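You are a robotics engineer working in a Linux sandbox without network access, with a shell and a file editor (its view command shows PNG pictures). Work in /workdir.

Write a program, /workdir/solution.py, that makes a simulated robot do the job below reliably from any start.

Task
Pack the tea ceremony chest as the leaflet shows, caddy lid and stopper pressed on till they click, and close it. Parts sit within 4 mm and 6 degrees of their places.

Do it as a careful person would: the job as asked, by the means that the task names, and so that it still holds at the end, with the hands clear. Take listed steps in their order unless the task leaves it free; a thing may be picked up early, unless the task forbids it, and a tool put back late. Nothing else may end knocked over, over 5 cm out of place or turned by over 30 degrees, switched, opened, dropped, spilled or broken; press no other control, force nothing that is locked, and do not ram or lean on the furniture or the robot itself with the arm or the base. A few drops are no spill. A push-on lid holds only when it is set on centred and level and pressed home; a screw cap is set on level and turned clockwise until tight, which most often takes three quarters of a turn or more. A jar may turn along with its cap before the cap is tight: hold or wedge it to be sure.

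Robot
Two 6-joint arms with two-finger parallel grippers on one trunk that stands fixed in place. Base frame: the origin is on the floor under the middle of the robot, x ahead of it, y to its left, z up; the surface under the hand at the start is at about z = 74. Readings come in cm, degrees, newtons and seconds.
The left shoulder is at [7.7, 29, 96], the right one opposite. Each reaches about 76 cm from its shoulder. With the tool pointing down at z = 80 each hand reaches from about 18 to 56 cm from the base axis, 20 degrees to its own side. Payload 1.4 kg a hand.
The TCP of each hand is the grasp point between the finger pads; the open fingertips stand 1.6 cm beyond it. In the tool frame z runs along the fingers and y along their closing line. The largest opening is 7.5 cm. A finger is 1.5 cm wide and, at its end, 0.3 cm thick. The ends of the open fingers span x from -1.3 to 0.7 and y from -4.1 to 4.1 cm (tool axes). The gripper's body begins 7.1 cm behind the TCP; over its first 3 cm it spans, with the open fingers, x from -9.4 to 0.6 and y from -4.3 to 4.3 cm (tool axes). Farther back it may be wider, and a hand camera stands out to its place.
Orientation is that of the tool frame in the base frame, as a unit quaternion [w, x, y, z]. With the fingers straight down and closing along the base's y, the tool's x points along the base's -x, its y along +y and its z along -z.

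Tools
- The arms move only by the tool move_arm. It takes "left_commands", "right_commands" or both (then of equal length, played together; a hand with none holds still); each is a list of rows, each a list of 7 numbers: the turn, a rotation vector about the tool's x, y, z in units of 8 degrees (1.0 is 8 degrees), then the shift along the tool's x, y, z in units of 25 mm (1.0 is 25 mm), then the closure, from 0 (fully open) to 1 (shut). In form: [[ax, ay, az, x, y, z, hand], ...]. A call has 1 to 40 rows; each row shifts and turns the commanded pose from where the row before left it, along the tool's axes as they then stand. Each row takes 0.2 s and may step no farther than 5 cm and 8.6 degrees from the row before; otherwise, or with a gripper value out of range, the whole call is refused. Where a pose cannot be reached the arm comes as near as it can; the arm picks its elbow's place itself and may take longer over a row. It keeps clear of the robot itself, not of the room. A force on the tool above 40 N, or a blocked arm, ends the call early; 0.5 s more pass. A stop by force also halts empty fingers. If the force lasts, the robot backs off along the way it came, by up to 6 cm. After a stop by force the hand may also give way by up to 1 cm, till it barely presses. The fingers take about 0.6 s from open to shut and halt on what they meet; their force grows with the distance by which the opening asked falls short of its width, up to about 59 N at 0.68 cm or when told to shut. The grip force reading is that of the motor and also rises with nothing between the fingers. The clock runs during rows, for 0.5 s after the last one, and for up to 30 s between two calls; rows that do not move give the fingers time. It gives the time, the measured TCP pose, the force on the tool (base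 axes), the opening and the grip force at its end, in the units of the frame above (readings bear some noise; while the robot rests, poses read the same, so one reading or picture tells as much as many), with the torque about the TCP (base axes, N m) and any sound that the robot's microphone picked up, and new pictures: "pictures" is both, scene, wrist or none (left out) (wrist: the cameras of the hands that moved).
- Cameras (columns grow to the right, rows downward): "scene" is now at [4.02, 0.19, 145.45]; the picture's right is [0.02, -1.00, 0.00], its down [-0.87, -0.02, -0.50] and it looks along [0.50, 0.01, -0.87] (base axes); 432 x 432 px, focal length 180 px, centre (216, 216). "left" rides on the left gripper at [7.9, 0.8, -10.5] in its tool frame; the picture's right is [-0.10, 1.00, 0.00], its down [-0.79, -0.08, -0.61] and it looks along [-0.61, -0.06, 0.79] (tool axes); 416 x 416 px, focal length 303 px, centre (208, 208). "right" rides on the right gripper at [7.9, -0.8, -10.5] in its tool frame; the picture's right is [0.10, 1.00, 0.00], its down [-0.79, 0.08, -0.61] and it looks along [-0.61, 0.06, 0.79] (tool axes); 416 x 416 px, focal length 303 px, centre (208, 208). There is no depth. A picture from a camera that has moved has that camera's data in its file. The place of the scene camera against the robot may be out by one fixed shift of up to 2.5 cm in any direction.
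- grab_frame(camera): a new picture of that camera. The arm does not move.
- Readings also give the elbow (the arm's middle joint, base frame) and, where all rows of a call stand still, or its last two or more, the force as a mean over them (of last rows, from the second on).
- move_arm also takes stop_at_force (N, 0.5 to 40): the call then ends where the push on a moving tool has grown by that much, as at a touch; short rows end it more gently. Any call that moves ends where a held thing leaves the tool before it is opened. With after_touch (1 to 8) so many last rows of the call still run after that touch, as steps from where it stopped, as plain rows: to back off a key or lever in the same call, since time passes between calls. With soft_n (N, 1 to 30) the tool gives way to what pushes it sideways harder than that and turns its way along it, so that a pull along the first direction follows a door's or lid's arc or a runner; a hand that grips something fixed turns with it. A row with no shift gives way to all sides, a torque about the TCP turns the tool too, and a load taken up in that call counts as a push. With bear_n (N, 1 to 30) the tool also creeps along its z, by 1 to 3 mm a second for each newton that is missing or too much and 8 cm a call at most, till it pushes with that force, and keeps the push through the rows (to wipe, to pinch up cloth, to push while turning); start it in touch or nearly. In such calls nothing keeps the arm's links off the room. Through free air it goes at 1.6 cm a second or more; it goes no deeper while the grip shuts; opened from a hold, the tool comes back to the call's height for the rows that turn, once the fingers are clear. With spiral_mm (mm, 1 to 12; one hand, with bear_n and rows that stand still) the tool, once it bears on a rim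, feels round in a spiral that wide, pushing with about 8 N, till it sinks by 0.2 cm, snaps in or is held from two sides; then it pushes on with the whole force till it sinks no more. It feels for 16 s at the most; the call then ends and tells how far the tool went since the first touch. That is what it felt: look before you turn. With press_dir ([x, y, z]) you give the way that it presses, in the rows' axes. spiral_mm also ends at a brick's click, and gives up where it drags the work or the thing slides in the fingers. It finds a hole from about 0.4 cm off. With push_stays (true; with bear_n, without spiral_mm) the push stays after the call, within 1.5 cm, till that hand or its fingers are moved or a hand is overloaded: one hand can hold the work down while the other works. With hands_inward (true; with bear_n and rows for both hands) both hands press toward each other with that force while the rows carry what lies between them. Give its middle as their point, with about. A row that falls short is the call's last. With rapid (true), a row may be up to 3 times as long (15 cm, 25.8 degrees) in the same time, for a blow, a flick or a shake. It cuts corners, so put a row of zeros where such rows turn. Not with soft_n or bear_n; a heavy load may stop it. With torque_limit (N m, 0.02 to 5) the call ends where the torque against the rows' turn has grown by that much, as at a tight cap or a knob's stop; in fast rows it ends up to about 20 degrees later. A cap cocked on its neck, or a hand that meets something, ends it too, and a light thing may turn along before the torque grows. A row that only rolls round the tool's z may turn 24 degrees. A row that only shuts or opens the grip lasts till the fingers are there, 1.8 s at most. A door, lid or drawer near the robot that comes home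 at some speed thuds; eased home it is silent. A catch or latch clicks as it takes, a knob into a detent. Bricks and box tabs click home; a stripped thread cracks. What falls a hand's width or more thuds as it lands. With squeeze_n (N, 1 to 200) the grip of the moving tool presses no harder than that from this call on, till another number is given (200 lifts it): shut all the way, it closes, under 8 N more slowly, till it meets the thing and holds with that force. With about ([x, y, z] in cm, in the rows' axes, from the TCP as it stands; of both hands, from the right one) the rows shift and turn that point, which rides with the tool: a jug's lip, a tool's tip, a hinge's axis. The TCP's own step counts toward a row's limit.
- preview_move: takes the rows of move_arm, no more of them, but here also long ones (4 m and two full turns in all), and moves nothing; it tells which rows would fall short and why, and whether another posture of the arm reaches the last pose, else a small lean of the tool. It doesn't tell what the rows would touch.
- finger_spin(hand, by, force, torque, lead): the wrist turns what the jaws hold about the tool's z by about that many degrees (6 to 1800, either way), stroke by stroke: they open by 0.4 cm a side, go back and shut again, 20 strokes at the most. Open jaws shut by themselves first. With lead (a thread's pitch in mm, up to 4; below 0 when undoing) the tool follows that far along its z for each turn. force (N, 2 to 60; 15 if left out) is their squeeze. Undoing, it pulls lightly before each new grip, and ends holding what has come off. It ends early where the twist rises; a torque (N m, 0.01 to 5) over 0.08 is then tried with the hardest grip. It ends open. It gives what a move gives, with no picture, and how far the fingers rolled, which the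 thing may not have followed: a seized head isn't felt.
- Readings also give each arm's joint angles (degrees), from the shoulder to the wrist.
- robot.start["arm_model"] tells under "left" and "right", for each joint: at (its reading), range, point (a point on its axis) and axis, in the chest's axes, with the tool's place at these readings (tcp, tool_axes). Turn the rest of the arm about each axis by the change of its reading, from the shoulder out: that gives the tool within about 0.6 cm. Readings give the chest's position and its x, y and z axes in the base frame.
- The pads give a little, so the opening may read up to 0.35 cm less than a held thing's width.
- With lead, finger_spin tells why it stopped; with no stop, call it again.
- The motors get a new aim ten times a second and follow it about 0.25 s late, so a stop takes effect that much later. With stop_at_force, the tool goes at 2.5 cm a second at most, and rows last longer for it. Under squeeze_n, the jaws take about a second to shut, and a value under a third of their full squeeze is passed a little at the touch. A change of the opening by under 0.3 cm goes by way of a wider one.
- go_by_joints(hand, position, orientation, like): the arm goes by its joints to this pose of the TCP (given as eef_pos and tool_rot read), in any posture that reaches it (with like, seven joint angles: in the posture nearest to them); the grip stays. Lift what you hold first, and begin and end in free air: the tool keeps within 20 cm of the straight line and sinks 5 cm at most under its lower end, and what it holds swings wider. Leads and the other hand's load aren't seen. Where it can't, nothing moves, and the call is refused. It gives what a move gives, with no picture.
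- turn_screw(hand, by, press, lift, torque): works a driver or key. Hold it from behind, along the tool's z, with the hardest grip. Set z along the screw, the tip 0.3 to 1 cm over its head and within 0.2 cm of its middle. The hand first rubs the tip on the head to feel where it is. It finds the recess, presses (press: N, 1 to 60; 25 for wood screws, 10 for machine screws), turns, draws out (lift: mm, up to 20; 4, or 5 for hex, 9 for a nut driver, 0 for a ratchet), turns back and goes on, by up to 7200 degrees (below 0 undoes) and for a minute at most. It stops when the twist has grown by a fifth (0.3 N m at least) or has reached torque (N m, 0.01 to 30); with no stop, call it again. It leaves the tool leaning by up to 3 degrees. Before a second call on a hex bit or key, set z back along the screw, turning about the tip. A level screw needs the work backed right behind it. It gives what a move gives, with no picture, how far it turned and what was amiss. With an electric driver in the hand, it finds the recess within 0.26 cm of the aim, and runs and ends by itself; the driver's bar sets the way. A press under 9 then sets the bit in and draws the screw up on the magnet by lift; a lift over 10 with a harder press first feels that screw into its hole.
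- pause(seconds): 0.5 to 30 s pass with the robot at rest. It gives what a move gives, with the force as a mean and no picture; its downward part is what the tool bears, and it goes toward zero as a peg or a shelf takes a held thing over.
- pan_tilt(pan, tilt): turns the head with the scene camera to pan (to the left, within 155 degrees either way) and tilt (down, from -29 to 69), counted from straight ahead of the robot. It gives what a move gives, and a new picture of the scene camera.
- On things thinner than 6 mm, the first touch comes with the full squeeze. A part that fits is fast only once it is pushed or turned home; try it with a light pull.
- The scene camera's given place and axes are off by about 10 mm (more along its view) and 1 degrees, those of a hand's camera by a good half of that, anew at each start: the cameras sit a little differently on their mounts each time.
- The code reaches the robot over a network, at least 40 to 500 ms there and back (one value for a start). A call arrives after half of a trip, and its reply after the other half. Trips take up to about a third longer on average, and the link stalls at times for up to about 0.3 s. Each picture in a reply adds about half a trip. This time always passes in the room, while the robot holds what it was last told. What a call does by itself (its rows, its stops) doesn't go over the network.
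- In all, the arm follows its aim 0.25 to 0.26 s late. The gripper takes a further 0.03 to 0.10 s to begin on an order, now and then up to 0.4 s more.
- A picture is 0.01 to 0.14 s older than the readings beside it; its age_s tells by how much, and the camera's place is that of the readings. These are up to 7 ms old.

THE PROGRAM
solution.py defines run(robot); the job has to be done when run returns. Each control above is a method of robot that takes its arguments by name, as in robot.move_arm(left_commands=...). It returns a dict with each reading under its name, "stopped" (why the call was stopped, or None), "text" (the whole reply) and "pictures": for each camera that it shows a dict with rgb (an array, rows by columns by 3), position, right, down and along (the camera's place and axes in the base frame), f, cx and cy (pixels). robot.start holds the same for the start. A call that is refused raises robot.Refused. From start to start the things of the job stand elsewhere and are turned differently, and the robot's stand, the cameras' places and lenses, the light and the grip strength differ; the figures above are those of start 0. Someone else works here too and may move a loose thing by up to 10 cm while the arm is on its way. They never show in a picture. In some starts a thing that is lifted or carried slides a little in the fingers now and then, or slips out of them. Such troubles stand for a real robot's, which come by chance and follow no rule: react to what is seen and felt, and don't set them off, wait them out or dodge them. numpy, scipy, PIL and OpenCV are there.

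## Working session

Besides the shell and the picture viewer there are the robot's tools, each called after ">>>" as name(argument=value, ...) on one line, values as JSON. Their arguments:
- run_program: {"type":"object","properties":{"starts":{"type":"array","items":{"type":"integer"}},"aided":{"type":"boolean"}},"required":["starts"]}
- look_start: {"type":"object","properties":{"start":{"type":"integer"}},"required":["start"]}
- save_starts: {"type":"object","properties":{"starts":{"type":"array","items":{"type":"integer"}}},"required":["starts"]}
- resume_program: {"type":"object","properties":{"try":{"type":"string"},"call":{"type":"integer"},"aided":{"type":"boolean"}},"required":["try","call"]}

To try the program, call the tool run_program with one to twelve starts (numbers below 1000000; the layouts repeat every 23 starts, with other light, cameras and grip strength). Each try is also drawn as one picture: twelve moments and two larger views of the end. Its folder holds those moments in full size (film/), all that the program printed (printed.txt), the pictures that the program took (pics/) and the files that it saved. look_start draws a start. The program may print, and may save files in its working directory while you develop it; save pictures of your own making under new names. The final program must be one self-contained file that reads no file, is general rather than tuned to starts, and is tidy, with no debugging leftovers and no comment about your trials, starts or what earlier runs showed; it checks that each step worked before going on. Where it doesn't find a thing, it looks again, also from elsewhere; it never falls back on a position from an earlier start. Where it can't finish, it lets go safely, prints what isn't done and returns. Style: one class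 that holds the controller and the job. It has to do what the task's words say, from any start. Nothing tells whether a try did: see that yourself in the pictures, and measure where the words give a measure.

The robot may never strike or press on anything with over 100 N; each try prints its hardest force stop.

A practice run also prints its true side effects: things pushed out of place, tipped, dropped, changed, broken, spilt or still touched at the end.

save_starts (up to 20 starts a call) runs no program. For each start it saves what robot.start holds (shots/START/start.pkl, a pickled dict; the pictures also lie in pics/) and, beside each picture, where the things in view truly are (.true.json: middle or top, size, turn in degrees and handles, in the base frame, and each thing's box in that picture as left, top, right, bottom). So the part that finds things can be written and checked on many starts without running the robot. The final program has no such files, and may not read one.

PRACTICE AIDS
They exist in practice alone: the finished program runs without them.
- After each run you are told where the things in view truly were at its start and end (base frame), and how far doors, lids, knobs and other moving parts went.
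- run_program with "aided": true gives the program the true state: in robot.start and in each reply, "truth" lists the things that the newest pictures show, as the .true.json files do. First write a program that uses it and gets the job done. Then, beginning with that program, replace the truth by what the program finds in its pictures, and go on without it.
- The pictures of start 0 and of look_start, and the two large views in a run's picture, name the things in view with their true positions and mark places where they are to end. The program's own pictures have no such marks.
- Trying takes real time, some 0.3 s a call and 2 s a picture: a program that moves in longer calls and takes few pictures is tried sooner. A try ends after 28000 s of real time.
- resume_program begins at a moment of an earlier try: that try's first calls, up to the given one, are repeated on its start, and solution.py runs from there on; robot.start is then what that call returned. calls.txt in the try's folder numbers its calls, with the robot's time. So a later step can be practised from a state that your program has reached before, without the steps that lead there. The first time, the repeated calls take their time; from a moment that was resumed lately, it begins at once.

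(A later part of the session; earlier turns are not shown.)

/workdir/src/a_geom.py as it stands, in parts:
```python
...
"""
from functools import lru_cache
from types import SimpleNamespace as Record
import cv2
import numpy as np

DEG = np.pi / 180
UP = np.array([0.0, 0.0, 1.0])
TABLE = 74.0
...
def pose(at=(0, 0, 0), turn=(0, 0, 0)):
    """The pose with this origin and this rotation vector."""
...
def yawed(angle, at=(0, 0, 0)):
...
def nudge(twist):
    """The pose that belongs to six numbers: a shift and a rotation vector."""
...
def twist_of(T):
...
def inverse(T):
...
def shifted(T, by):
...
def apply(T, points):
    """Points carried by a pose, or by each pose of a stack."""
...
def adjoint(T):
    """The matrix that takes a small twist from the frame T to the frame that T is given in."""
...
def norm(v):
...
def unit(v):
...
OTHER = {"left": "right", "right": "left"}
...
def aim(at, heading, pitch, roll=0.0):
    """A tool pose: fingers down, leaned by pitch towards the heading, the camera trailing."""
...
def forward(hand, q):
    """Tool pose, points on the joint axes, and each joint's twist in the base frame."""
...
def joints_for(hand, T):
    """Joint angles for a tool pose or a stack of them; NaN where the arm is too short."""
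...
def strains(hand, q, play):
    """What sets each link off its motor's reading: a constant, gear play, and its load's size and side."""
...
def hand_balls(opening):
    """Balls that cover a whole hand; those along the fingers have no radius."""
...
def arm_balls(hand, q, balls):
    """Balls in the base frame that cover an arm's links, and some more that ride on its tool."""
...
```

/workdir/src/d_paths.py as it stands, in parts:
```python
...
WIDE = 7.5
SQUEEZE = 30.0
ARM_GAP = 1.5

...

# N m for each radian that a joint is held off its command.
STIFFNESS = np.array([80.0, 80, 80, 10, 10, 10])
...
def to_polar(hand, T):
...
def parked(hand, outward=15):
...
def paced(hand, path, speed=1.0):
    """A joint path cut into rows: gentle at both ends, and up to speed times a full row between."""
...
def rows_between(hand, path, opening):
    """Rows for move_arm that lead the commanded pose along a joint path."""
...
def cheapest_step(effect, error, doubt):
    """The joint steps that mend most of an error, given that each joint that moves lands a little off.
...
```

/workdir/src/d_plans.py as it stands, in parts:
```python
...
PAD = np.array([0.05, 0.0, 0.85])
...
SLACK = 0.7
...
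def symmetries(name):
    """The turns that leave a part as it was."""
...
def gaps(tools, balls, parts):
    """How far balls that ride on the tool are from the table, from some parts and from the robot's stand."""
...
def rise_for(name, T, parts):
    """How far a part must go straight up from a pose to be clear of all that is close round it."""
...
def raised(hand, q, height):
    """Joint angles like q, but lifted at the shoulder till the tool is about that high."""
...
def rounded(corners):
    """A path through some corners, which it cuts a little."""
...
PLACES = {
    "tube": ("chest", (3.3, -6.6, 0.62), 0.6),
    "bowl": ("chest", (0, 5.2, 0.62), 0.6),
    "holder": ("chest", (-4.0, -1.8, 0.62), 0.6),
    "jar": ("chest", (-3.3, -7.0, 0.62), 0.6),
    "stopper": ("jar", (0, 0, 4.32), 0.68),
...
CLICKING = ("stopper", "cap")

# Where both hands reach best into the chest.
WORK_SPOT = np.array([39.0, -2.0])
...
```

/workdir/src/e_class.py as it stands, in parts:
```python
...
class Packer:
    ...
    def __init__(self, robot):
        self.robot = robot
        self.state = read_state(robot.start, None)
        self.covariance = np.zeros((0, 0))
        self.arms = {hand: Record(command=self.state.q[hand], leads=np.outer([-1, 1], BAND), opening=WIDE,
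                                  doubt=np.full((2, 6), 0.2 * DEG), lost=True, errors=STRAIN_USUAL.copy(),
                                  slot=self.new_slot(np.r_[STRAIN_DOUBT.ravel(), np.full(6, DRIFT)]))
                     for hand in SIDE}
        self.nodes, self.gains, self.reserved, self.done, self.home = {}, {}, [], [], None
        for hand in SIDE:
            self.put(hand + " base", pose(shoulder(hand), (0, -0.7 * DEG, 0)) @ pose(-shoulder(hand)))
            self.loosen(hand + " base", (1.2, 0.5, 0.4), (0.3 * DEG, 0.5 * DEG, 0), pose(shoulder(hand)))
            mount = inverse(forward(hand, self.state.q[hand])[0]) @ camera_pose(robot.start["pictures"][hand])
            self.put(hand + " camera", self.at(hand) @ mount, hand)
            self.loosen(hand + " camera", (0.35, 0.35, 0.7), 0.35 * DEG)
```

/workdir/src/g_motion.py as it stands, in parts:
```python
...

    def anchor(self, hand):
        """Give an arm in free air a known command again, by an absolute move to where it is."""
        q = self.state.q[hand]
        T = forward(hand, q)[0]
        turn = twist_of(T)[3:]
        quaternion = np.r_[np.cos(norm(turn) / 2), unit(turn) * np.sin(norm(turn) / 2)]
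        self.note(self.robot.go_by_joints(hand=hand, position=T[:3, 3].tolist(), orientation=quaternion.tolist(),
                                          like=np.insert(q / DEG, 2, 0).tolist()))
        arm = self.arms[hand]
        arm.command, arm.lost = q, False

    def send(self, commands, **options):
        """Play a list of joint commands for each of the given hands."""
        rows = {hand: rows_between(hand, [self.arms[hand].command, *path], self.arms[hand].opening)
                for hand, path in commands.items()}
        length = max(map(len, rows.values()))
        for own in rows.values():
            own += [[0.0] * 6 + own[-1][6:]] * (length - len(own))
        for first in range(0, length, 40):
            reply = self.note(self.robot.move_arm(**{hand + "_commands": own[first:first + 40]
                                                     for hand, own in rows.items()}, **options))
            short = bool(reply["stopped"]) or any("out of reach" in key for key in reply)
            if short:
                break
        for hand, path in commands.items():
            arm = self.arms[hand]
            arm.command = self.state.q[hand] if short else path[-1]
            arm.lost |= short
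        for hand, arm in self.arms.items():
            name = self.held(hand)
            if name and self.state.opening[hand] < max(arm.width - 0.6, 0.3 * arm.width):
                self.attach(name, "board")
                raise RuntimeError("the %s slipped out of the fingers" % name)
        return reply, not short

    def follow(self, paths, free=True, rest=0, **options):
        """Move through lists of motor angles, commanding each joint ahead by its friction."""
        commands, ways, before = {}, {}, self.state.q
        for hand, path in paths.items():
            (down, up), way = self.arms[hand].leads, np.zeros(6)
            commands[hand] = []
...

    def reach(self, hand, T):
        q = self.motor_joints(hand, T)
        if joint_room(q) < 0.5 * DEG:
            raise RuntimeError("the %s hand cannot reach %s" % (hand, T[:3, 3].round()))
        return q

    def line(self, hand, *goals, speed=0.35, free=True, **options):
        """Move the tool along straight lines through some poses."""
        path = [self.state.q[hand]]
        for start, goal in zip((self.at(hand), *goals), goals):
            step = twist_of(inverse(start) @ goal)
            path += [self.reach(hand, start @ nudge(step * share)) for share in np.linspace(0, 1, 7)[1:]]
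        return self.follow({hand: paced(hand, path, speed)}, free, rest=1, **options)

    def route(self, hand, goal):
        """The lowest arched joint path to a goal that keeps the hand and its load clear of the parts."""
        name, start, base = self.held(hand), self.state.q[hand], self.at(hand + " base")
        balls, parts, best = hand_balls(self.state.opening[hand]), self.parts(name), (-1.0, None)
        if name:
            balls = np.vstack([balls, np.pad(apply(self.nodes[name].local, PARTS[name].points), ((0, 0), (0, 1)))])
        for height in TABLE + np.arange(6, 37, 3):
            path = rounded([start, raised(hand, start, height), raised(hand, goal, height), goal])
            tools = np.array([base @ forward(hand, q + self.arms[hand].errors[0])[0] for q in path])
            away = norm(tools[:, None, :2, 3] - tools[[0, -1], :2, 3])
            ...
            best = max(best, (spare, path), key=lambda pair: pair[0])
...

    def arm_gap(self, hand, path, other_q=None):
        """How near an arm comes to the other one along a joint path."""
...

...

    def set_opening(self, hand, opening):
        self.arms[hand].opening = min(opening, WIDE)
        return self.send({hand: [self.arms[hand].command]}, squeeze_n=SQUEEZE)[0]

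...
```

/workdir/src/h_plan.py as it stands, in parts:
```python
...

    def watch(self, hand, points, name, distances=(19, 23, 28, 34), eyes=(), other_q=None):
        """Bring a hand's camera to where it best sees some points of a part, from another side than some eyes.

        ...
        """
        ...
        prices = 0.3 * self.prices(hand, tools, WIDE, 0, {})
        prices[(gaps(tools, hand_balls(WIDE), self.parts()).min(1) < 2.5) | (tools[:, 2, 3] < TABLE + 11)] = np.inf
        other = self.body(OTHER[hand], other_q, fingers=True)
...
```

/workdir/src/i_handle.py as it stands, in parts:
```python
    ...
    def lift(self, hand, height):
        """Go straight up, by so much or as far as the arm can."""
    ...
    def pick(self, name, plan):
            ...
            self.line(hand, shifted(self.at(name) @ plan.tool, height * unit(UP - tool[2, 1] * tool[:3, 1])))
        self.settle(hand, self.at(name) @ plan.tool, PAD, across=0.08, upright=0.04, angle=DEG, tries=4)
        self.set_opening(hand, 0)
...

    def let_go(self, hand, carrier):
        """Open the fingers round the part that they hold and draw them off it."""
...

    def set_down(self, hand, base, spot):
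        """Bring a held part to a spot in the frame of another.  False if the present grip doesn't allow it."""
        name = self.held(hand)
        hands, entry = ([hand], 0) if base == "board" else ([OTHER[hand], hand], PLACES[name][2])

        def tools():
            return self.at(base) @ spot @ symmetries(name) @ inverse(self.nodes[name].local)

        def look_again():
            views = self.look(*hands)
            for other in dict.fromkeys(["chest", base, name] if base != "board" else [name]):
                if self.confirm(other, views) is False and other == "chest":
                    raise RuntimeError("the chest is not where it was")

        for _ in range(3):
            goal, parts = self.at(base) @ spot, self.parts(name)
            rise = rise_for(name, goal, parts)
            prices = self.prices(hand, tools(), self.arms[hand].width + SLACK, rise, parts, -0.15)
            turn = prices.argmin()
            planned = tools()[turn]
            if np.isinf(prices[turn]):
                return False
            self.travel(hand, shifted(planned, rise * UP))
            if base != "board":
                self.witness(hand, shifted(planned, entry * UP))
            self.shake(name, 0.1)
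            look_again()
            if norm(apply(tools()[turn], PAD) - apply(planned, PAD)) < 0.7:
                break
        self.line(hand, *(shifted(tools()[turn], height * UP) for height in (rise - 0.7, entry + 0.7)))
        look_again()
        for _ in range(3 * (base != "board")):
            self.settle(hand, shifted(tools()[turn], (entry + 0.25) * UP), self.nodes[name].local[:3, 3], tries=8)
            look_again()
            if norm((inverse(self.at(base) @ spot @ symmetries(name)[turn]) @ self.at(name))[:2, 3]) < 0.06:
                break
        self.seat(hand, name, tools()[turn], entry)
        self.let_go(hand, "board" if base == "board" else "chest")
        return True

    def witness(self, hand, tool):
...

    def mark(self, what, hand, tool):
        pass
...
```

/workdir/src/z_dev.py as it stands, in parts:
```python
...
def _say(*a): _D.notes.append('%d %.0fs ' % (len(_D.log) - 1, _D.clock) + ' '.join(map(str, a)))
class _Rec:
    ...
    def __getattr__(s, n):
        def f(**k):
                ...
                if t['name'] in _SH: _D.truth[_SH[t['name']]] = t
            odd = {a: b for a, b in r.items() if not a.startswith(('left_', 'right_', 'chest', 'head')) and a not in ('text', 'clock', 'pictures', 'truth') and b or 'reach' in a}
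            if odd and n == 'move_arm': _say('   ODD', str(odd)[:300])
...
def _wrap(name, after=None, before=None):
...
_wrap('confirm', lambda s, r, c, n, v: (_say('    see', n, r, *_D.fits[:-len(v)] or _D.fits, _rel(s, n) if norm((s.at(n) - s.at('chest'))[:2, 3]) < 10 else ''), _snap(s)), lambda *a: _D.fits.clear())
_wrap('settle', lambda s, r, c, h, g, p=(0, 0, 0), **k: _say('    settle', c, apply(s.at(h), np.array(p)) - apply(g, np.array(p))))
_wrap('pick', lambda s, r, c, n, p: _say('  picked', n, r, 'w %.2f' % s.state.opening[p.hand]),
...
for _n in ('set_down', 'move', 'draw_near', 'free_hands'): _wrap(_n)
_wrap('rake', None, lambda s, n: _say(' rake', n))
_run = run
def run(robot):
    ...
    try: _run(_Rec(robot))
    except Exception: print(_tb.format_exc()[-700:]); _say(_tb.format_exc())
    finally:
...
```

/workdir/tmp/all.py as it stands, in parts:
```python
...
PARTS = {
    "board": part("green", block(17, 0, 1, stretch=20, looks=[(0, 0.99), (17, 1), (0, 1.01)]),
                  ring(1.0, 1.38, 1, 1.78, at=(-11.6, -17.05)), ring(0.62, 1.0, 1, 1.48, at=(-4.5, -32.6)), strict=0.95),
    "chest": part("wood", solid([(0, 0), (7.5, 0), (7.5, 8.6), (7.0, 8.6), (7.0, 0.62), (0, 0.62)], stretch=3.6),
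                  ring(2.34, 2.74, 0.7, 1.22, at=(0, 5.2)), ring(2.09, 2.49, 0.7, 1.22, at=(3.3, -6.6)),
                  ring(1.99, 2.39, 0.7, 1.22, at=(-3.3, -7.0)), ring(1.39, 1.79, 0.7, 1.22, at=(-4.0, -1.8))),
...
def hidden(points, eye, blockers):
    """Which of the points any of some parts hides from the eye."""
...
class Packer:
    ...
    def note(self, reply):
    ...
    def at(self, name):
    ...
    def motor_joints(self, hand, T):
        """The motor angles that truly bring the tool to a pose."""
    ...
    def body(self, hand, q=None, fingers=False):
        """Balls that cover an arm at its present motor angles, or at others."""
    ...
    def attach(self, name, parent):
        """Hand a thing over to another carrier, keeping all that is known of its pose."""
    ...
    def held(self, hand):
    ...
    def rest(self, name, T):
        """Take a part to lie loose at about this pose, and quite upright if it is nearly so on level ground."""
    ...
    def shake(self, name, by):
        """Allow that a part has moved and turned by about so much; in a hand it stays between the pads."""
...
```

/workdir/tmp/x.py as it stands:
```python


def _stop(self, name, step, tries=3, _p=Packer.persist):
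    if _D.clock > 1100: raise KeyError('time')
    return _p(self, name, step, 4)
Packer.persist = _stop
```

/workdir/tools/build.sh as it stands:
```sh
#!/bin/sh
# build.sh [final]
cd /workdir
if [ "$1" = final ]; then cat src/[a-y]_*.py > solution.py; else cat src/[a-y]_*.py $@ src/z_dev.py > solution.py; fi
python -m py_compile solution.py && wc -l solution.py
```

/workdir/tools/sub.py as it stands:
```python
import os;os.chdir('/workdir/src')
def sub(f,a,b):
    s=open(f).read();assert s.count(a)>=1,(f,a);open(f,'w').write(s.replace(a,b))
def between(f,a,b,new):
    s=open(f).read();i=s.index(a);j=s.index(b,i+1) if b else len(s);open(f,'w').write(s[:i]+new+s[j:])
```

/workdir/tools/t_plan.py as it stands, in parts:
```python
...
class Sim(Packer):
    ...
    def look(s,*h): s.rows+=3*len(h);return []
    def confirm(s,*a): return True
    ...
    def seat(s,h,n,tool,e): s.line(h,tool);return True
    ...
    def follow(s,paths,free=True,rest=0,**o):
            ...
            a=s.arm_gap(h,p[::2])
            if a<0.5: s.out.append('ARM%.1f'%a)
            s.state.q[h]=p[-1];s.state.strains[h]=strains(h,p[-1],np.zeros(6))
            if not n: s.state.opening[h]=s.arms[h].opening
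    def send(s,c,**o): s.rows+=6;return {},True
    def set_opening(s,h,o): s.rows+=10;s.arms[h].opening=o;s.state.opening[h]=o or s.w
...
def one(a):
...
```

```bash
cd /workdir/src && PYTHONPATH=../tools python - <<'E'
from sub import *
between('d_paths.py','ARM_GAP = 1.5','# N m for each','''ARM_GAP = 2.8

# Friction holds a joint within a band round its command: half the band's width with no load, how
# little is known of its two edges, and how unevenly a moving joint comes to rest at an edge.
BAND = np.array([0.23, 0.18, 0.08, 0.4, 0.42, 0.38]) * DEG
BAND_DOUBT = (np.multiply.outer(np.square([0.08, 0.3, 0.3, 0.35, 0.2, 0.15]), [[1, 1], [1, 1]])
              + np.multiply.outer(np.square([0.06, 0.2, 0.12, 0.12, 0.1, 0.1]), [[1, -1], [-1, 1]])) * DEG ** 2
LANDING = np.array([0.05, 0.12, 0.1, 0.13, 0.13, 0.15]) * DEG

''')
sub('e_class.py','''leads=np.outer([-1, 1], BAND), opening=WIDE,
                                  doubt=np.full((2, 6), 0.2 * DEG), lost''','''leads=np.zeros((6, 2)), opening=WIDE,
                                  doubt=BAND_DOUBT, lost''')
between('g_motion.py','    def anchor','    def reach','''    def anchor(self, hand):
        """Give an arm in free air a known command again, by an absolute move to where it is."""
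        arm, q = self.arms[hand], self.state.q[hand]
        T = forward(hand, q)[0]
        turn = twist_of(T)[3:]
        quaternion = np.r_[np.cos(norm(turn) / 2), unit(turn) * np.sin(norm(turn) / 2)]
        with suppress(self.robot.Refused):
            self.note(self.robot.go_by_joints(hand=hand, position=T[:3, 3].tolist(), orientation=quaternion.tolist(),
                                              like=np.insert(q / DEG, 2, 0).tolist()))
            arm.command, arm.lost = q, False

    def send(self, commands, **options):
        """Play a list of joint commands for each of the given hands."""
        rows = {hand: rows_between(hand, [self.arms[hand].command, *path], self.arms[hand].opening)
                for hand, path in commands.items()}
        length = max(map(len, rows.values()))
        for own in rows.values():
            own += [[0.0] * 6 + own[-1][6:]] * (length - len(own))
        for first in range(0, length, 40):
            reply = self.note(self.robot.move_arm(**{hand + "_commands": own[first:first + 40]
                                                     for hand, own in rows.items()}, **options))
            short = bool(reply["stopped"]) or any("out of reach" in key for key in reply)
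            if short:
                break
        for hand, path in commands.items():
            arm = self.arms[hand]
            arm.command = self.state.q[hand] if short else path[-1]
            arm.lost |= short
        for hand, arm in self.arms.items():
            name = self.held(hand)
            if name and self.state.opening[hand] < max(arm.width - 0.6, 0.3 * arm.width):
                self.attach(name, "board")
                raise RuntimeError("the %s slipped out of the fingers" % name)
        if short:
            raise RuntimeError("an arm was stopped on its way")
        return reply

    def leads(self, hand, q):
        """How far each joint's command must be ahead of it to move it down, and to move it up."""
        load = strains(hand, q, 0)[2]
        return np.outer([-1, 1], BAND + 0.07 * DEG * abs(load)) + 0.025 * DEG * load + self.arms[hand].leads.T

    def follow(self, paths, free=True, rest=0, **options):
        """Move through lists of motor angles, commanding each joint ahead by its friction."""
        commands, ways, before = {}, {}, self.state.q
        for hand, path in paths.items():
            commands[hand], way = [], np.zeros(6)
            for q, step in zip(path, np.diff([before[hand], *path], axis=0)):
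                way = np.where(abs(step) > 0.02 * DEG, np.sign(step), way * (step * way > 0))
                down, up = self.leads(hand, q)
                commands[hand].append(q + (up + down) / 2 + way * (up - down) / 2)
            commands[hand] += commands[hand][-1:] * rest
            ways[hand] = way
        reply = self.send(commands, **options)
        for hand in paths:
            self.learn_friction(hand, ways[hand], self.state.q[hand] - before[hand], free)
        return reply

    def learn_friction(self, hand, way, gone, free):
        """After a move in free air, note how far behind its command each joint came to rest."""
        arm, q = self.arms[hand], self.state.q[hand]
        keep = np.exp(-0.02 - abs(gone).max() / (60 * DEG))
        arm.leads, arm.doubt = keep * arm.leads, keep ** 2 * arm.doubt + (1 - keep ** 2) * BAND_DOUBT
        for j, misses in enumerate((arm.command - q - self.leads(hand, q)).T):
            slid = abs(gone[j]) > 0.15 * DEG and abs(gone).max() < 4 * DEG
            edge = int((gone[j] if slid else way[j] or misses.sum()) > 0)
            if free and (slid or way[j] or misses.prod() > 0):
                gain = arm.doubt[j, edge] / (arm.doubt[j, edge, edge] + LANDING[j] ** 2)
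                arm.leads[j] += gain * misses[edge]
                arm.doubt[j] -= np.outer(gain, arm.doubt[j, edge])

    def levers(self, hand, point):
        """How each joint shifts a point of the tool and turns the tool, in base axes."""
        tool, _, twists = forward(hand, self.state.q[hand])
        return adjoint(pose(-apply(tool, point))) @ twists

    def settle(self, hand, goal, point, tolerances, tries, slant=UP):
        """Creep up on a tool pose till a point of the tool is close to its place: across a slant, along it, and in angle."""
        wanted = forward(hand, self.reach(hand, goal))[0]
        scale = np.diag(1 / np.repeat(tolerances, (2, 1, 2, 1)))
        scale[:2, 2] = -slant[:2] / tolerances[0]
        for _ in range(tries):
            q = self.state.q[hand]
            tool = forward(hand, q)[0]
            error = scale @ np.r_[apply(wanted, point) - apply(tool, point), twist_of(wanted @ inverse(tool))[3:]]
            doubt = np.sqrt(self.arms[hand].doubt.diagonal(0, 1, 2).T + LANDING ** 2)
            step = cheapest_step(scale @ self.levers(hand, point), error, 0.6 * doubt)
            if norm(error) < 1.5 or not step.any():
                break
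            self.follow({hand: [q + 0.7 * step, q + step]}, rest=1)

''')
between('g_motion.py','    def line','    def route','''    def line(self, hand, *goals, speed=0.35, free=True):
        """Move the tool along straight lines through some poses."""
        path = [self.state.q[hand]]
        for start, goal in zip((self.at(hand), *goals), goals):
            step = twist_of(inverse(start) @ goal)
            path += [self.reach(hand, start @ nudge(step * share)) for share in np.linspace(0, 1, 7)[1:]]
        self.make_way(hand, path[2::2], ARM_GAP - 0.8)
        self.follow({hand: paced(hand, path, speed)}, free, rest=1)

''')
between('g_motion.py','    def arm_gap','    def set_opening','''    def arm_gap(self, hand, path, others=()):
        """How near an arm comes, along a joint path, to the other one: as it stands, and at some other angles."""
        own, other = (np.vstack([arm_balls(arm, q, hand_balls(WIDE)[::-1][:60]) for q in angles])
                      for arm, angles in ((hand, path), (OTHER[hand], [self.state.q[OTHER[hand]], *others])))
        return (cdist(own[:, :3], other[:, :3]) - own[:, 3:] - other[:, 3]).min()

    def make_way(self, hand, path, gap):
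        """Park the other arm if it is idle and near a joint path of this one."""
        if not self.held(OTHER[hand]) and self.arm_gap(hand, path) < gap:
            self.park(OTHER[hand])

    def travel(self, hand, T):
        """Take a hand over the parts to a pose."""
        if self.arms[hand].lost:
            self.anchor(hand)
        path = self.route(hand, self.reach(hand, T))
        self.make_way(hand, path, ARM_GAP)
        self.follow({hand: paced(hand, path, 0.6 if self.held(hand) else 0.9)}, rest=1)
        self.anchor(hand)

    def park(self, hand):
        """Swing an idle arm out to its own side, by the way that leaves it most room."""
        if self.arms[hand].lost:
            self.anchor(hand)
        q, goal = self.state.q[hand], joints_for(hand, parked(hand))
        up, out = raised(hand, q, TABLE + 17) - q, np.eye(6)[0] * np.clip(goal[0] - q[0], -25 * DEG, 0)

        def room(path):
            tools = np.array([self.at(hand) @ inverse(forward(hand, q)[0]) @ forward(hand, step)[0] for step in path])
            return min(self.arm_gap(hand, path) - 1.5, gaps(tools, hand_balls(WIDE), self.parts()).min(), 2)

        paths = [rounded([q, q + first, q + up + out, goal]) for first in (up, up + out / 3, up + out, out / 3, out)]
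        self.follow({hand: paced(hand, max(paths, key=lambda path: room(path[2:]) + room(path[6:])))})

''')
sub('g_motion.py','hand_balls(WIDE)[::-1][:60]','OPEN_HAND')
sub('g_motion.py',"return self.send({hand: [self.arms[hand].command]}, squeeze_n=SQUEEZE)[0]","self.send({hand: [self.arms[hand].command]}, squeeze_n=SQUEEZE)")
sub('d_paths.py','SQUEEZE = 30.0','OPEN_HAND = hand_balls(WIDE)\nSQUEEZE = 30.0')
for f in ('g_motion.py','h_plan.py'): sub(f,'hand_balls(WIDE)','OPEN_HAND')
sub('a_geom.py','from functools','from contextlib import suppress\nfrom functools')
sub('a_geom.py','import numpy as np\n','import numpy as np\nfrom scipy.spatial.distance import cdist\n')
between('h_plan.py','    def watch',None,'''    def watch(self, hand, points, name, distances=(19, 23, 28, 34), eyes=(), others=()):
        """Bring a hand's camera to where it best sees some points of a part, from another side than some eyes.

        The other arm may be about to pass through some joint angles; the first of them is the one to watch.
        """
        middle, parts = points.mean(0), self.parts(name)
        bearing, mount = to_polar(hand, pose(middle))[0], self.nodes[hand + " camera"].local
        tools = np.array([aim(middle, bearing + heading * DEG, pitch * DEG) @ pose(-apply(mount, far * np.array([aside, -0.17, 1])))
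                          for heading in range(-100, 101, 20) for pitch in range(-30, 51, 10)
                          for far in distances for aside in (-0.3, 0, 0.3)])
        prices = 0.3 * self.prices(hand, tools, WIDE, 0, {})
        able = np.isfinite(prices) & (tools[:, 2, 3] > TABLE + 11)
        tools, places = tools[able], apply(tools[able], mount[:3, 3][None])
        sight, reach = unit(points - places), norm(points - places)
        other = self.body(OTHER[hand], *others[:1], fingers=True)
        offsets = other[:, :3] - places
        along = sight @ np.swapaxes(offsets, 1, 2)
        depth = along.clip(0, reach[..., None])
        blocked = (norm(offsets)[:, None] ** 2 + depth * (depth - 2 * along) < other[:, 3].clip(0.6) ** 2).any(-1)
        alike = np.max([unit(middle - places[:, 0]) @ unit(middle - eye) for eye in (middle, *eyes)], 0).clip(0.5)
        prices = prices[able] + 3 * blocked.mean(1) + 0.04 * reach.mean(1) + 1.5 * alike
        best, least = None, np.inf
        for k in np.argsort(prices):
            if prices[k] > least - 0.1:
                break
            price = prices[k] + 3 * (hidden(points, places[k, 0], parts) & ~blocked[k]).mean()
            q = self.motor_joints(hand, tools[k])
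            if (price < least and gaps(tools[k], OPEN_HAND, self.parts()).min() > 2.5
                    and self.arm_gap(hand, [q], others) > ARM_GAP + 0.5
                    and (not self.held(OTHER[hand]) or self.arm_gap(hand, self.route(hand, q)[2:]) > ARM_GAP - 0.5)):
                best, least = tools[k], price
        if best is not None:
            self.arms[hand].opening = WIDE
            self.travel(hand, best)
        return best is not None

''')
sub('i_handle.py','PAD, across=0.08, upright=0.04, angle=DEG, tries=4)','PAD, (0.08, 0.04, DEG, DEG), 4)')
between('i_handle.py','    def set_down','    def mark','''    def set_down(self, hand, base, spot):
        """Bring a held part to a spot in the frame of another.  False if the present grip doesn't allow it."""
        name = self.held(hand)
        entry = 0 if base == "board" else PLACES[name][2]
        for _ in range(3):
            parts = self.parts(name)
            rise = rise_for(name, self.at(base) @ spot, parts)
            prices = self.prices(hand, self.tool_for(name, base, spot @ symmetries(name)),
                                 self.arms[hand].width + SLACK, rise, parts, -0.15)
            if np.isinf(prices.min()):
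                return False
            spot = spot @ symmetries(name)[prices.argmin()]
            planned = self.tool_for(name, base, spot)
            self.travel(hand, shifted(planned, rise * UP))
            if base != "board":
                self.witness(hand, [shifted(planned, height * UP) for height in (entry + 0.3, -0.5, rise / 2)])
            self.shake(name, 0.1)
            self.look_again(name, base)
            if norm(apply(self.tool_for(name, base, spot), PAD) - apply(planned, PAD)) < 0.7:
                break
        self.line(hand, *(self.tool_for(name, base, spot, height) for height in (rise - 0.7, entry + 0.7)))
        self.look_again(name, base)
        if base == "board":
            self.line(hand, self.tool_for(name, base, spot, -0.15), speed=0.2, free=False)
        else:
            self.insert(hand, base, spot, entry)
        self.let_go(hand, "board" if base == "board" else "chest")
        return True

    def tool_for(self, name, base, spot, height=0.0):
        """The tool pose that has a held part so high over a spot in the frame of another."""
        return shifted(self.at(base) @ spot @ inverse(self.nodes[name].local), height * UP)

    def look_again(self, name, base):
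        """See anew how a part lies in its hand, and where the one is that it goes into."""
        hand = self.nodes[name].parent
        views = self.look(hand) if base == "board" else self.look(OTHER[hand], hand)
        for other in dict.fromkeys([name] if base == "board" else ["chest", base, name]):
            if self.confirm(other, views) is False and other == "chest":
                raise RuntimeError("the chest is not where it was")

    def witness(self, hand, tools):
        """Bring the other hand's camera to watch this hand's part at the first of some poses, clear of them all."""
        name = self.held(hand)
        points = apply(tools[0] @ self.nodes[name].local, PARTS[name].points[::6])
        self.watch(OTHER[hand], points, name, eyes=[apply(tools[0], self.nodes[hand + " camera"].local[:3, 3])],
                   others=[self.reach(hand, tool) for tool in tools])

    def insert(self, hand, base, spot, entry):
        """Lower a held part into its seat, trying a little to each side if it lands on the rim.

        The part passes the rim by the shoulder alone, so that the other joints' friction cannot lead it astray.
        """
        name = self.held(hand)
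        tolerances = (0.03, 0.15, DEG, 3 * DEG) if PARTS[name].round else (0.03, 0.15, 0.6 * DEG, 0.25 * DEG)
        for aside in DITHER:
            point = self.nodes[name].local[:3, 3]
            swing = self.levers(hand, point)[:3, 1]
            slant = swing / swing[2]
            for _ in range(3):
                hover = self.tool_for(name, base, spot, entry)
                self.settle(hand, shifted(hover, aside + 0.35 * slant), point, tolerances, 8, slant)
                self.look_again(name, base)
                if norm((self.at(name) @ inverse(spot) @ inverse(self.at(base)) @ pose(apply(hover, point)))[:2, 3]
                        - apply(self.at(hand), point)[:2]) < 0.05:
                    break
            tool = self.tool_for(name, base, spot)
            drop = np.eye(6)[1] * (tool[2, 3] + entry - 0.2 - self.at(hand)[2, 3]) / swing[2]
            self.follow({hand: [self.state.q[hand] + share * drop for share in (0.3, 0.65, 1)]}, False)
            self.mark("dipped", hand, tool)
            for depth in (0.75, 1.1) if entry else ():
                self.line(hand, shifted(tool, (entry - depth) * UP), speed=0.2, free=False)
                self.mark("lowered", hand, tool)
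                if self.at(hand)[2, 3] < tool[2, 3] + entry - 0.3:
                    break
            if self.at(hand)[2, 3] < tool[2, 3] + entry - 0.3 or not entry or name in CLICKING:
                break
            self.lift(hand, 0.7)
        else:
            raise RuntimeError("the %s does not go into its seat" % name)
        if self.at(hand)[2, 3] > tool[2, 3] + 0.1:
            self.line(hand, shifted(tool, -0.15 * UP), speed=0.2, free=False)
            self.mark("home", hand, tool)
        if name in CLICKING:
            self.press(hand, tool)

    def press(self, hand, tool):
        """Press straight down, harder and harder, till something clicks."""
        q, per_newton = self.state.q[hand], -0.01 * self.levers(hand, PAD)[2] / STIFFNESS
        for force in (3, 6, 10, 14, 18, 23, 28):
            reply = self.send({hand: list(np.linspace(self.arms[hand].command, q + force * per_newton, 4)[1:])})
            self.mark("press %d" % force, hand, tool)
            if "click" in reply.get("heard", ""):
                return True
        return False

''')
sub('i_handle.py','''                hover = self.tool_for(name, base, spot, entry)
                self.settle(hand, shifted(hover, aside + 0.35 * slant), point, tolerances, 8, slant)
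                self.look_again(name, base)
                if norm((self.at(name) @ inverse(spot) @ inverse(self.at(base)) @ pose(apply(hover, point)))[:2, 3]
                        - apply(self.at(hand), point)[:2]) < 0.05:
''','''                hover = shifted(self.tool_for(name, base, spot, entry), aside + 0.35 * slant)
                self.settle(hand, hover, point, tolerances, 8, slant)
                self.look_again(name, base)
                miss = (self.at(name) - self.at(base) @ spot)[:3, 3] - entry * UP - aside
                if norm(miss - miss[2] * slant) < 0.06:
''')
sub('d_plans.py','# Where both hands reach','''# Offsets at which a part is tried on its seat.
DITHER = np.array([[0, 0, 0]] * 2 + [size * yawed(2.4 * k)[:3, 0] for k, size in enumerate(np.linspace(0.1, 0.2, 8))])

# Where both hands reach''')
sub('z_dev.py',"not a.startswith(('left_', 'right_', 'chest', 'head')) and a not in ('text', 'clock', 'pictures', 'truth') and b or 'reach' in a","not a.startswith(('left', 'right', 'chest', 'head ')) and a not in ('text', 'clock', 'pictures', 'truth') and b or 'reach' in a")
sub('z_dev.py',"print(_tb.format_exc()[-700:]); _say(_tb.format_exc())","print(_tb.format_exc()[-160:]); _say(_tb.format_exc()[-900:])")
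sub('z_dev.py',"h, g, p=(0, 0, 0), **k:","h, g, p, *a:")
sub('z_dev.py',"_wrap('rake'","_wrap('park', None, lambda s, h: _say('    park', h))\n_wrap('rake'")
E
cd ../tools && sed -i 's/    def seat.*/    def insert(s,h,b,spot,e): s.line(h,s.tool_for(s.held(h),b,spot))/; s/return {},True/return {}/; s/if a<0.5: s.out/if a<2: s.out/' t_plan.py && time python t_plan.py 0 11 13 19
```

```text
0 chest[39. -1.] sim624s cpu25s Llid:2.2/10 Rches:7.0/20 Rtube:3.7/-10 Rbowl:4.7/15 Lhold:3.3/5 Ljar:4.8/20 Rstop:1.7/25 Rpad:1.0/15 Rwhis:5.8/15 Rcadd:2.3/15 Rline:4.8/5 Rcap:1.0/10 Ltier:1.7/15 Lfan:1.1/15 Lcase:1.0/0 Llid:2.2/15
11 chest[39. -0.] sim602s cpu23s Rlid:2.2/10 Lches:7.0/15 Ltube:3.7/50 Rbowl:4.7/15 Lhold:3.3/5 Rjar:4.8/10 Rstop:1.7/10 Rpad:1.0/15 Rwhis:5.8/15 Rcadd:2.3/45 Rline:4.8/10 Rcap:1.0/15 Ltier:1.7/15 Lfan:1.0/0 Lcase:1.0/10 Rlid:2.2/15
13 chest[39. -1.] sim591s cpu25s Rlid:2.2/10 Lches:7.0/10 Rtube:3.7/45 Rbowl:4.7/15 Lhold:3.3/5 Rjar:4.8/5 Rstop:1.7/10 Rpad:1.0/20 Rwhis:5.8/15 Rcadd:2.3/15 Rline:4.8/5 Rcap:1.0/10 Ltier:1.7/10 Lfan:1.0/0 Lcase:1.1/5 Rlid:2.2/15
19 chest[39. -1.] sim594s cpu23s Llid:2.2/10 Lches:7.0/15 Rtube:3.7/-10 Rbowl:4.7/20 Lhold:3.3/5 Rjar:4.8/15 Rstop:1.7/5 Rpad:1.0/15 Rwhis:5.8/15 Rcadd:2.3/15 Rline:4.8/5 Rcap:1.0/10 Ltier:1.7/15 Lfan:1.0/0 Lcase:1.0/10 Llid:2.2/15
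real	0m48.364s
user	1m32.772s
sys	0m2.324s
```

```bash
cd /workdir/src && PYTHONPATH=../tools python - <<'E'
from sub import *
sub('i_handle.py','''        name = self.held(hand)
        tolerances = (''','''        name = self.held(hand)
        foot = UP * PARTS[name].high[2] * (spot[2, 2] < 0)
        tolerances = (''')
sub('i_handle.py','point = self.nodes[name].local[:3, 3]\n','point = apply(self.nodes[name].local, foot)\n')
sub('i_handle.py','(self.at(name) - self.at(base) @ spot)[:3, 3] - entry','apply(self.at(name) - self.at(base) @ spot, foot) - entry')
E
cd .. && sed -i 's/> 1100/> 1300/; s/step, 4)/step, 3)/' tmp/x.py && tools/build.sh tmp/x.py
```

```text
2056 solution.py
```

>>> run_program(starts=[0,11,13,19], aided=true)

```text
start 0: the program ran to its end; ended at 991 s after 728 calls; force stops 0; side effects: none; picture: runs/019_start0/film.png
truly, at the start (base frame, cm): tea chest middle [53.0, 2.0, 79.3], turned -90.0 degrees; matcha bowl middle [50.7, -19.8, 77.8], turned -92.0 degrees; purple pad middle [61.2, -28.2, 75.4], turned -44.0 degrees; red caddy middle [35.5, -21.2, 76.6], turned -111.0 degrees; black tube middle [36.3, -37.4, 76.9], turned 83.0 degrees; bamboo whisk middle [30.2, -30.0, 78.4], turned -21.0 degrees; blue sweets jar middle [27.6, -19.4, 77.5], turned 174.0 degrees; pink holder middle [26.1, 27.4, 76.0], turned -70.0 degrees; linen roll middle [52.1, -37.2, 77.0], turned 94.0 degrees; upper tier middle [53.0, 27.2, 76.6], turned -90.0 degrees; scoop case middle [38.1, 36.6, 75.8], turned 78.0 degrees; folded hand fan middle [33.0, 28.0, 75.8], turned -90.0 degrees; chest lid middle [35.0, 2.0, 76.3], turned -90.0 degrees; caddy lid middle [44.8, -36.5, 75.6], turned 123.0 degrees; straw stopper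 middle [63.8, -33.7, 75.1], turned -162.0 degrees; green work board middle [44.5, 2.0, 74.9], turned -90.0 degrees
truly, at the end (base frame, cm): tea chest middle [37.9, 0.2, 79.3], turned -89.0 degrees; matcha bowl middle [37.8, 5.4, 78.4], turned -62.0 degrees; purple pad middle [37.9, 5.7, 77.6], turned -66.0 degrees; red caddy middle [38.0, 5.6, 79.7], turned -70.0 degrees; black tube middle [41.2, -6.3, 78.1], turned -68.0 degrees; bamboo whisk middle [41.0, -6.3, 79.4], turned -4.0 degrees; blue sweets jar middle [34.8, -7.0, 78.1], turned -157.0 degrees; pink holder middle [34.0, -1.6, 77.6], turned -16.0 degrees; linen roll middle [52.1, -37.2, 77.0], turned 94.0 degrees; upper tier middle [53.0, 27.2, 76.6], turned -90.0 degrees; scoop case middle [38.1, 36.6, 75.8], turned 78.0 degrees; folded hand fan middle [33.0, 28.0, 75.8], turned -90.0 degrees; chest lid middle [31.4, 55.7, 75.3], turned 45.0 degrees; caddy lid middle [44.8, -36.5, 75.6], turned 123.0 degrees; straw stopper middle [34.8, -7.0, 81.1], turned -155.0 degrees; green work board middle [44.5, 2.0, 74.9], turned -90.0 degrees
.py", line 1898, in persist
    raise RuntimeError("the %s could not be brought to its place" % name)
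RuntimeError: the caddy could not be brought to its place

calls 729 real 1453 cpu 109

start 11: the program ran to its end; ended at 719 s after 516 calls; force stops 0; side effects: none; picture: runs/019_start11/film.png
truly, at the start (base frame, cm): tea chest middle [53.0, 2.0, 79.3], turned -90.0 degrees; matcha bowl middle [50.1, -17.5, 77.8], turned 106.0 degrees; purple pad middle [45.6, -40.9, 74.4], turned 66.0 degrees; red caddy middle [63.1, -27.1, 76.1], turned 46.0 degrees; black tube middle [31.5, -26.8, 77.5], turned 132.0 degrees; bamboo whisk middle [53.2, -41.5, 77.4], turned -123.0 degrees; blue sweets jar middle [38.8, -16.4, 77.5], turned -100.0 degrees; pink holder middle [38.2, 24.3, 77.0], turned -147.0 degrees; linen roll middle [25.2, -26.1, 77.0], turned 70.0 degrees; upper tier middle [53.0, 27.2, 76.6], turned -90.0 degrees; scoop case middle [38.8, 37.2, 75.8], turned 99.0 degrees; folded hand fan middle [30.1, 30.9, 75.8], turned -100.0 degrees; chest lid middle [35.0, 2.0, 76.3], turned -90.0 degrees; caddy lid middle [30.0, -36.1, 75.7], turned 139.0 degrees; straw stopper middle [43.8, -34.9, 76.1], turned 135.0 degrees; green work board middle [44.5, 2.0, 74.9], turned -90.0 degrees
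truly, at the end (base frame, cm): tea chest middle [39.4, 1.4, 79.3], turned -95.0 degrees; matcha bowl middle [39.9, 6.5, 78.4], turned 119.0 degrees; purple pad middle [39.9, 6.6, 77.6], turned 145.0 degrees; red caddy middle [40.0, 6.7, 79.7], turned 72.0 degrees; black tube middle [42.2, -5.5, 78.1], turned 138.0 degrees; bamboo whisk middle [42.4, -5.4, 79.4], turned -78.0 degrees; blue sweets jar middle [35.4, -5.4, 78.1], turned -74.0 degrees; pink holder middle [35.3, 0.0, 77.6], turned -152.0 degrees; upper tier middle [53.0, 27.2, 76.6], turned -90.0 degrees; scoop case middle [38.8, 37.2, 75.8], turned 99.0 degrees; folded hand fan middle [30.1, 30.9, 75.8], turned -100.0 degrees; chest lid middle [37.5, -53.0, 75.3], turned 135.0 degrees; straw stopper middle [35.4, -5.4, 81.0], turned -170.0 degrees; green work board middle [44.5, 2.0, 74.9], turned -90.0 degrees; tea ceremony chest leaflet middle [76.2, 3.0, 87.3], turned -93.0 degrees
Trying again: the fingers missed the lid
.py", line 1898, in persist
    raise RuntimeError("the %s could not be brought to its place" % name)
RuntimeError: the caddy could not be brought to its place

calls 517 real 1044 cpu 107

start 13: the program ran to its end; ended at 730 s after 470 calls; force stops 0; side effects: none; picture: runs/019_start13/film.png
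truly, at the start (base frame, cm): tea chest middle [53.0, 2.0, 79.3], turned -90.0 degrees; matcha bowl middle [51.3, -17.5, 77.8], turned -90.0 degrees; purple pad middle [61.3, -25.1, 75.4], turned -166.0 degrees; red caddy middle [50.4, -27.5, 76.6], turned 82.0 degrees; black tube middle [63.2, -36.3, 76.9], turned -174.0 degrees; bamboo whisk middle [37.3, -36.7, 77.4], turned -38.0 degrees; blue sweets jar middle [34.3, -19.3, 77.5], turned 22.0 degrees; pink holder middle [39.6, 27.0, 77.0], turned 178.0 degrees; linen roll middle [26.1, -21.7, 77.0], turned -97.0 degrees; upper tier middle [53.0, 27.2, 76.6], turned -90.0 degrees; scoop case middle [39.7, 39.2, 75.8], turned -95.0 degrees; folded hand fan middle [31.2, 33.4, 75.8], turned -103.0 degrees; chest lid middle [35.0, 2.0, 76.3], turned -90.0 degrees; caddy lid middle [47.1, -43.1, 75.0], turned 10.0 degrees; straw stopper middle [37.7, -28.9, 76.1], turned 83.0 degrees; green work board middle [44.5, 2.0, 74.9], turned -90.0 degrees
truly, at the end (base frame, cm): tea chest middle [41.1, -0.4, 79.3], turned -90.0 degrees; matcha bowl middle [41.3, 4.7, 78.4], turned -69.0 degrees; purple pad middle [41.3, 5.1, 77.7], turned -153.0 degrees; red caddy middle [41.4, 4.8, 79.7], turned 129.0 degrees; black tube middle [44.4, -7.1, 78.1], turned 161.0 degrees; bamboo whisk middle [44.5, -7.0, 79.4], turned -9.0 degrees; blue sweets jar middle [37.8, -7.5, 78.1], turned -8.0 degrees; pink holder middle [37.1, -2.2, 77.6], turned 169.0 degrees; linen roll middle [26.1, -21.7, 77.0], turned -97.0 degrees; upper tier middle [53.0, 27.2, 76.6], turned -90.0 degrees; scoop case middle [39.7, 39.2, 75.8], turned -95.0 degrees; folded hand fan middle [31.2, 33.4, 75.8], turned -103.0 degrees; chest lid middle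 [33.2, -52.7, 75.3], turned 135.0 degrees; caddy lid middle [47.1, -43.1, 75.0], turned 10.0 degrees; straw stopper middle [37.8, -7.5, 81.0], turned 122.0 degrees; green work board middle [44.5, 2.0, 74.9], turned -90.0 degrees
Trying again: the pad is not where it was
.py", line 1898, in persist
    raise RuntimeError("the %s could not be brought to its place" % name)
RuntimeError: the caddy could not be brought to its place

calls 471 real 1024 cpu 83

start 19: the program ran to its end; ended at 273 s after 91 calls; force stops 0; side effects: none; picture: runs/019_start19/film.png
truly, at the start (base frame, cm): tea chest middle [53.0, 2.0, 79.3], turned -90.0 degrees; matcha bowl middle [60.7, -38.7, 76.8], turned -40.0 degrees; purple pad middle [57.3, -27.4, 75.4], turned -179.0 degrees; red caddy middle [33.7, -23.4, 76.6], turned 32.0 degrees; black tube middle [34.7, -38.2, 76.5], turned -48.0 degrees; bamboo whisk middle [25.7, -34.8, 77.4], turned -102.0 degrees; blue sweets jar middle [55.2, -17.9, 77.5], turned 180.0 degrees; pink holder middle [28.0, 24.7, 77.0], turned -166.0 degrees; linen roll middle [45.7, -17.1, 78.0], turned 163.0 degrees; upper tier middle [53.0, 27.2, 76.6], turned -90.0 degrees; scoop case middle [40.5, 29.5, 75.8], turned -90.0 degrees; folded hand fan middle [33.0, 28.0, 75.8], turned -90.0 degrees; chest lid middle [35.0, 2.0, 76.3], turned -90.0 degrees; caddy lid middle [48.5, -41.0, 75.0], turned 113.0 degrees; straw stopper middle [47.8, -13.8, 76.1], turned -80.0 degrees; green work board middle [44.5, 2.0, 74.9], turned -90.0 degrees
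truly, at the end (base frame, cm): tea chest middle [53.0, 2.0, 79.3], turned -90.0 degrees; matcha bowl middle [60.7, -38.7, 76.8], turned -40.0 degrees; purple pad middle [57.3, -27.4, 75.4], turned -179.0 degrees; red caddy middle [33.7, -23.4, 76.6], turned 32.0 degrees; black tube middle [34.7, -38.2, 76.5], turned -48.0 degrees; bamboo whisk middle [25.7, -34.8, 77.4], turned -102.0 degrees; blue sweets jar middle [55.2, -17.9, 77.5], turned 180.0 degrees; pink holder middle [28.0, 24.7, 77.0], turned -166.0 degrees; linen roll middle [45.7, -17.1, 78.0], turned 163.0 degrees; upper tier middle [53.0, 27.2, 76.6], turned -90.0 degrees; scoop case middle [40.5, 29.5, 75.8], turned -90.0 degrees; folded hand fan middle [33.0, 28.0, 75.8], turned -90.0 degrees; chest lid middle [38.2, 15.1, 81.3], turned -58.0 degrees; caddy lid middle [48.5, -41.0, 75.0], turned 113.0 degrees; straw stopper middle [47.8, -13.8, 76.1], turned -80.0 degrees; green work board middle [44.5, 2.0, 74.9], turned -90.0 degrees
Trying again: the lid slipped out of the fingers
Trying again: the lid is nowhere to be seen
Trying again: the lid is nowhere to be seen
on.py", line 1898, in persist
    raise RuntimeError("the %s could not be brought to its place" % name)
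RuntimeError: the lid could not be brought to its place

calls 92 real 401 cpu 80
```

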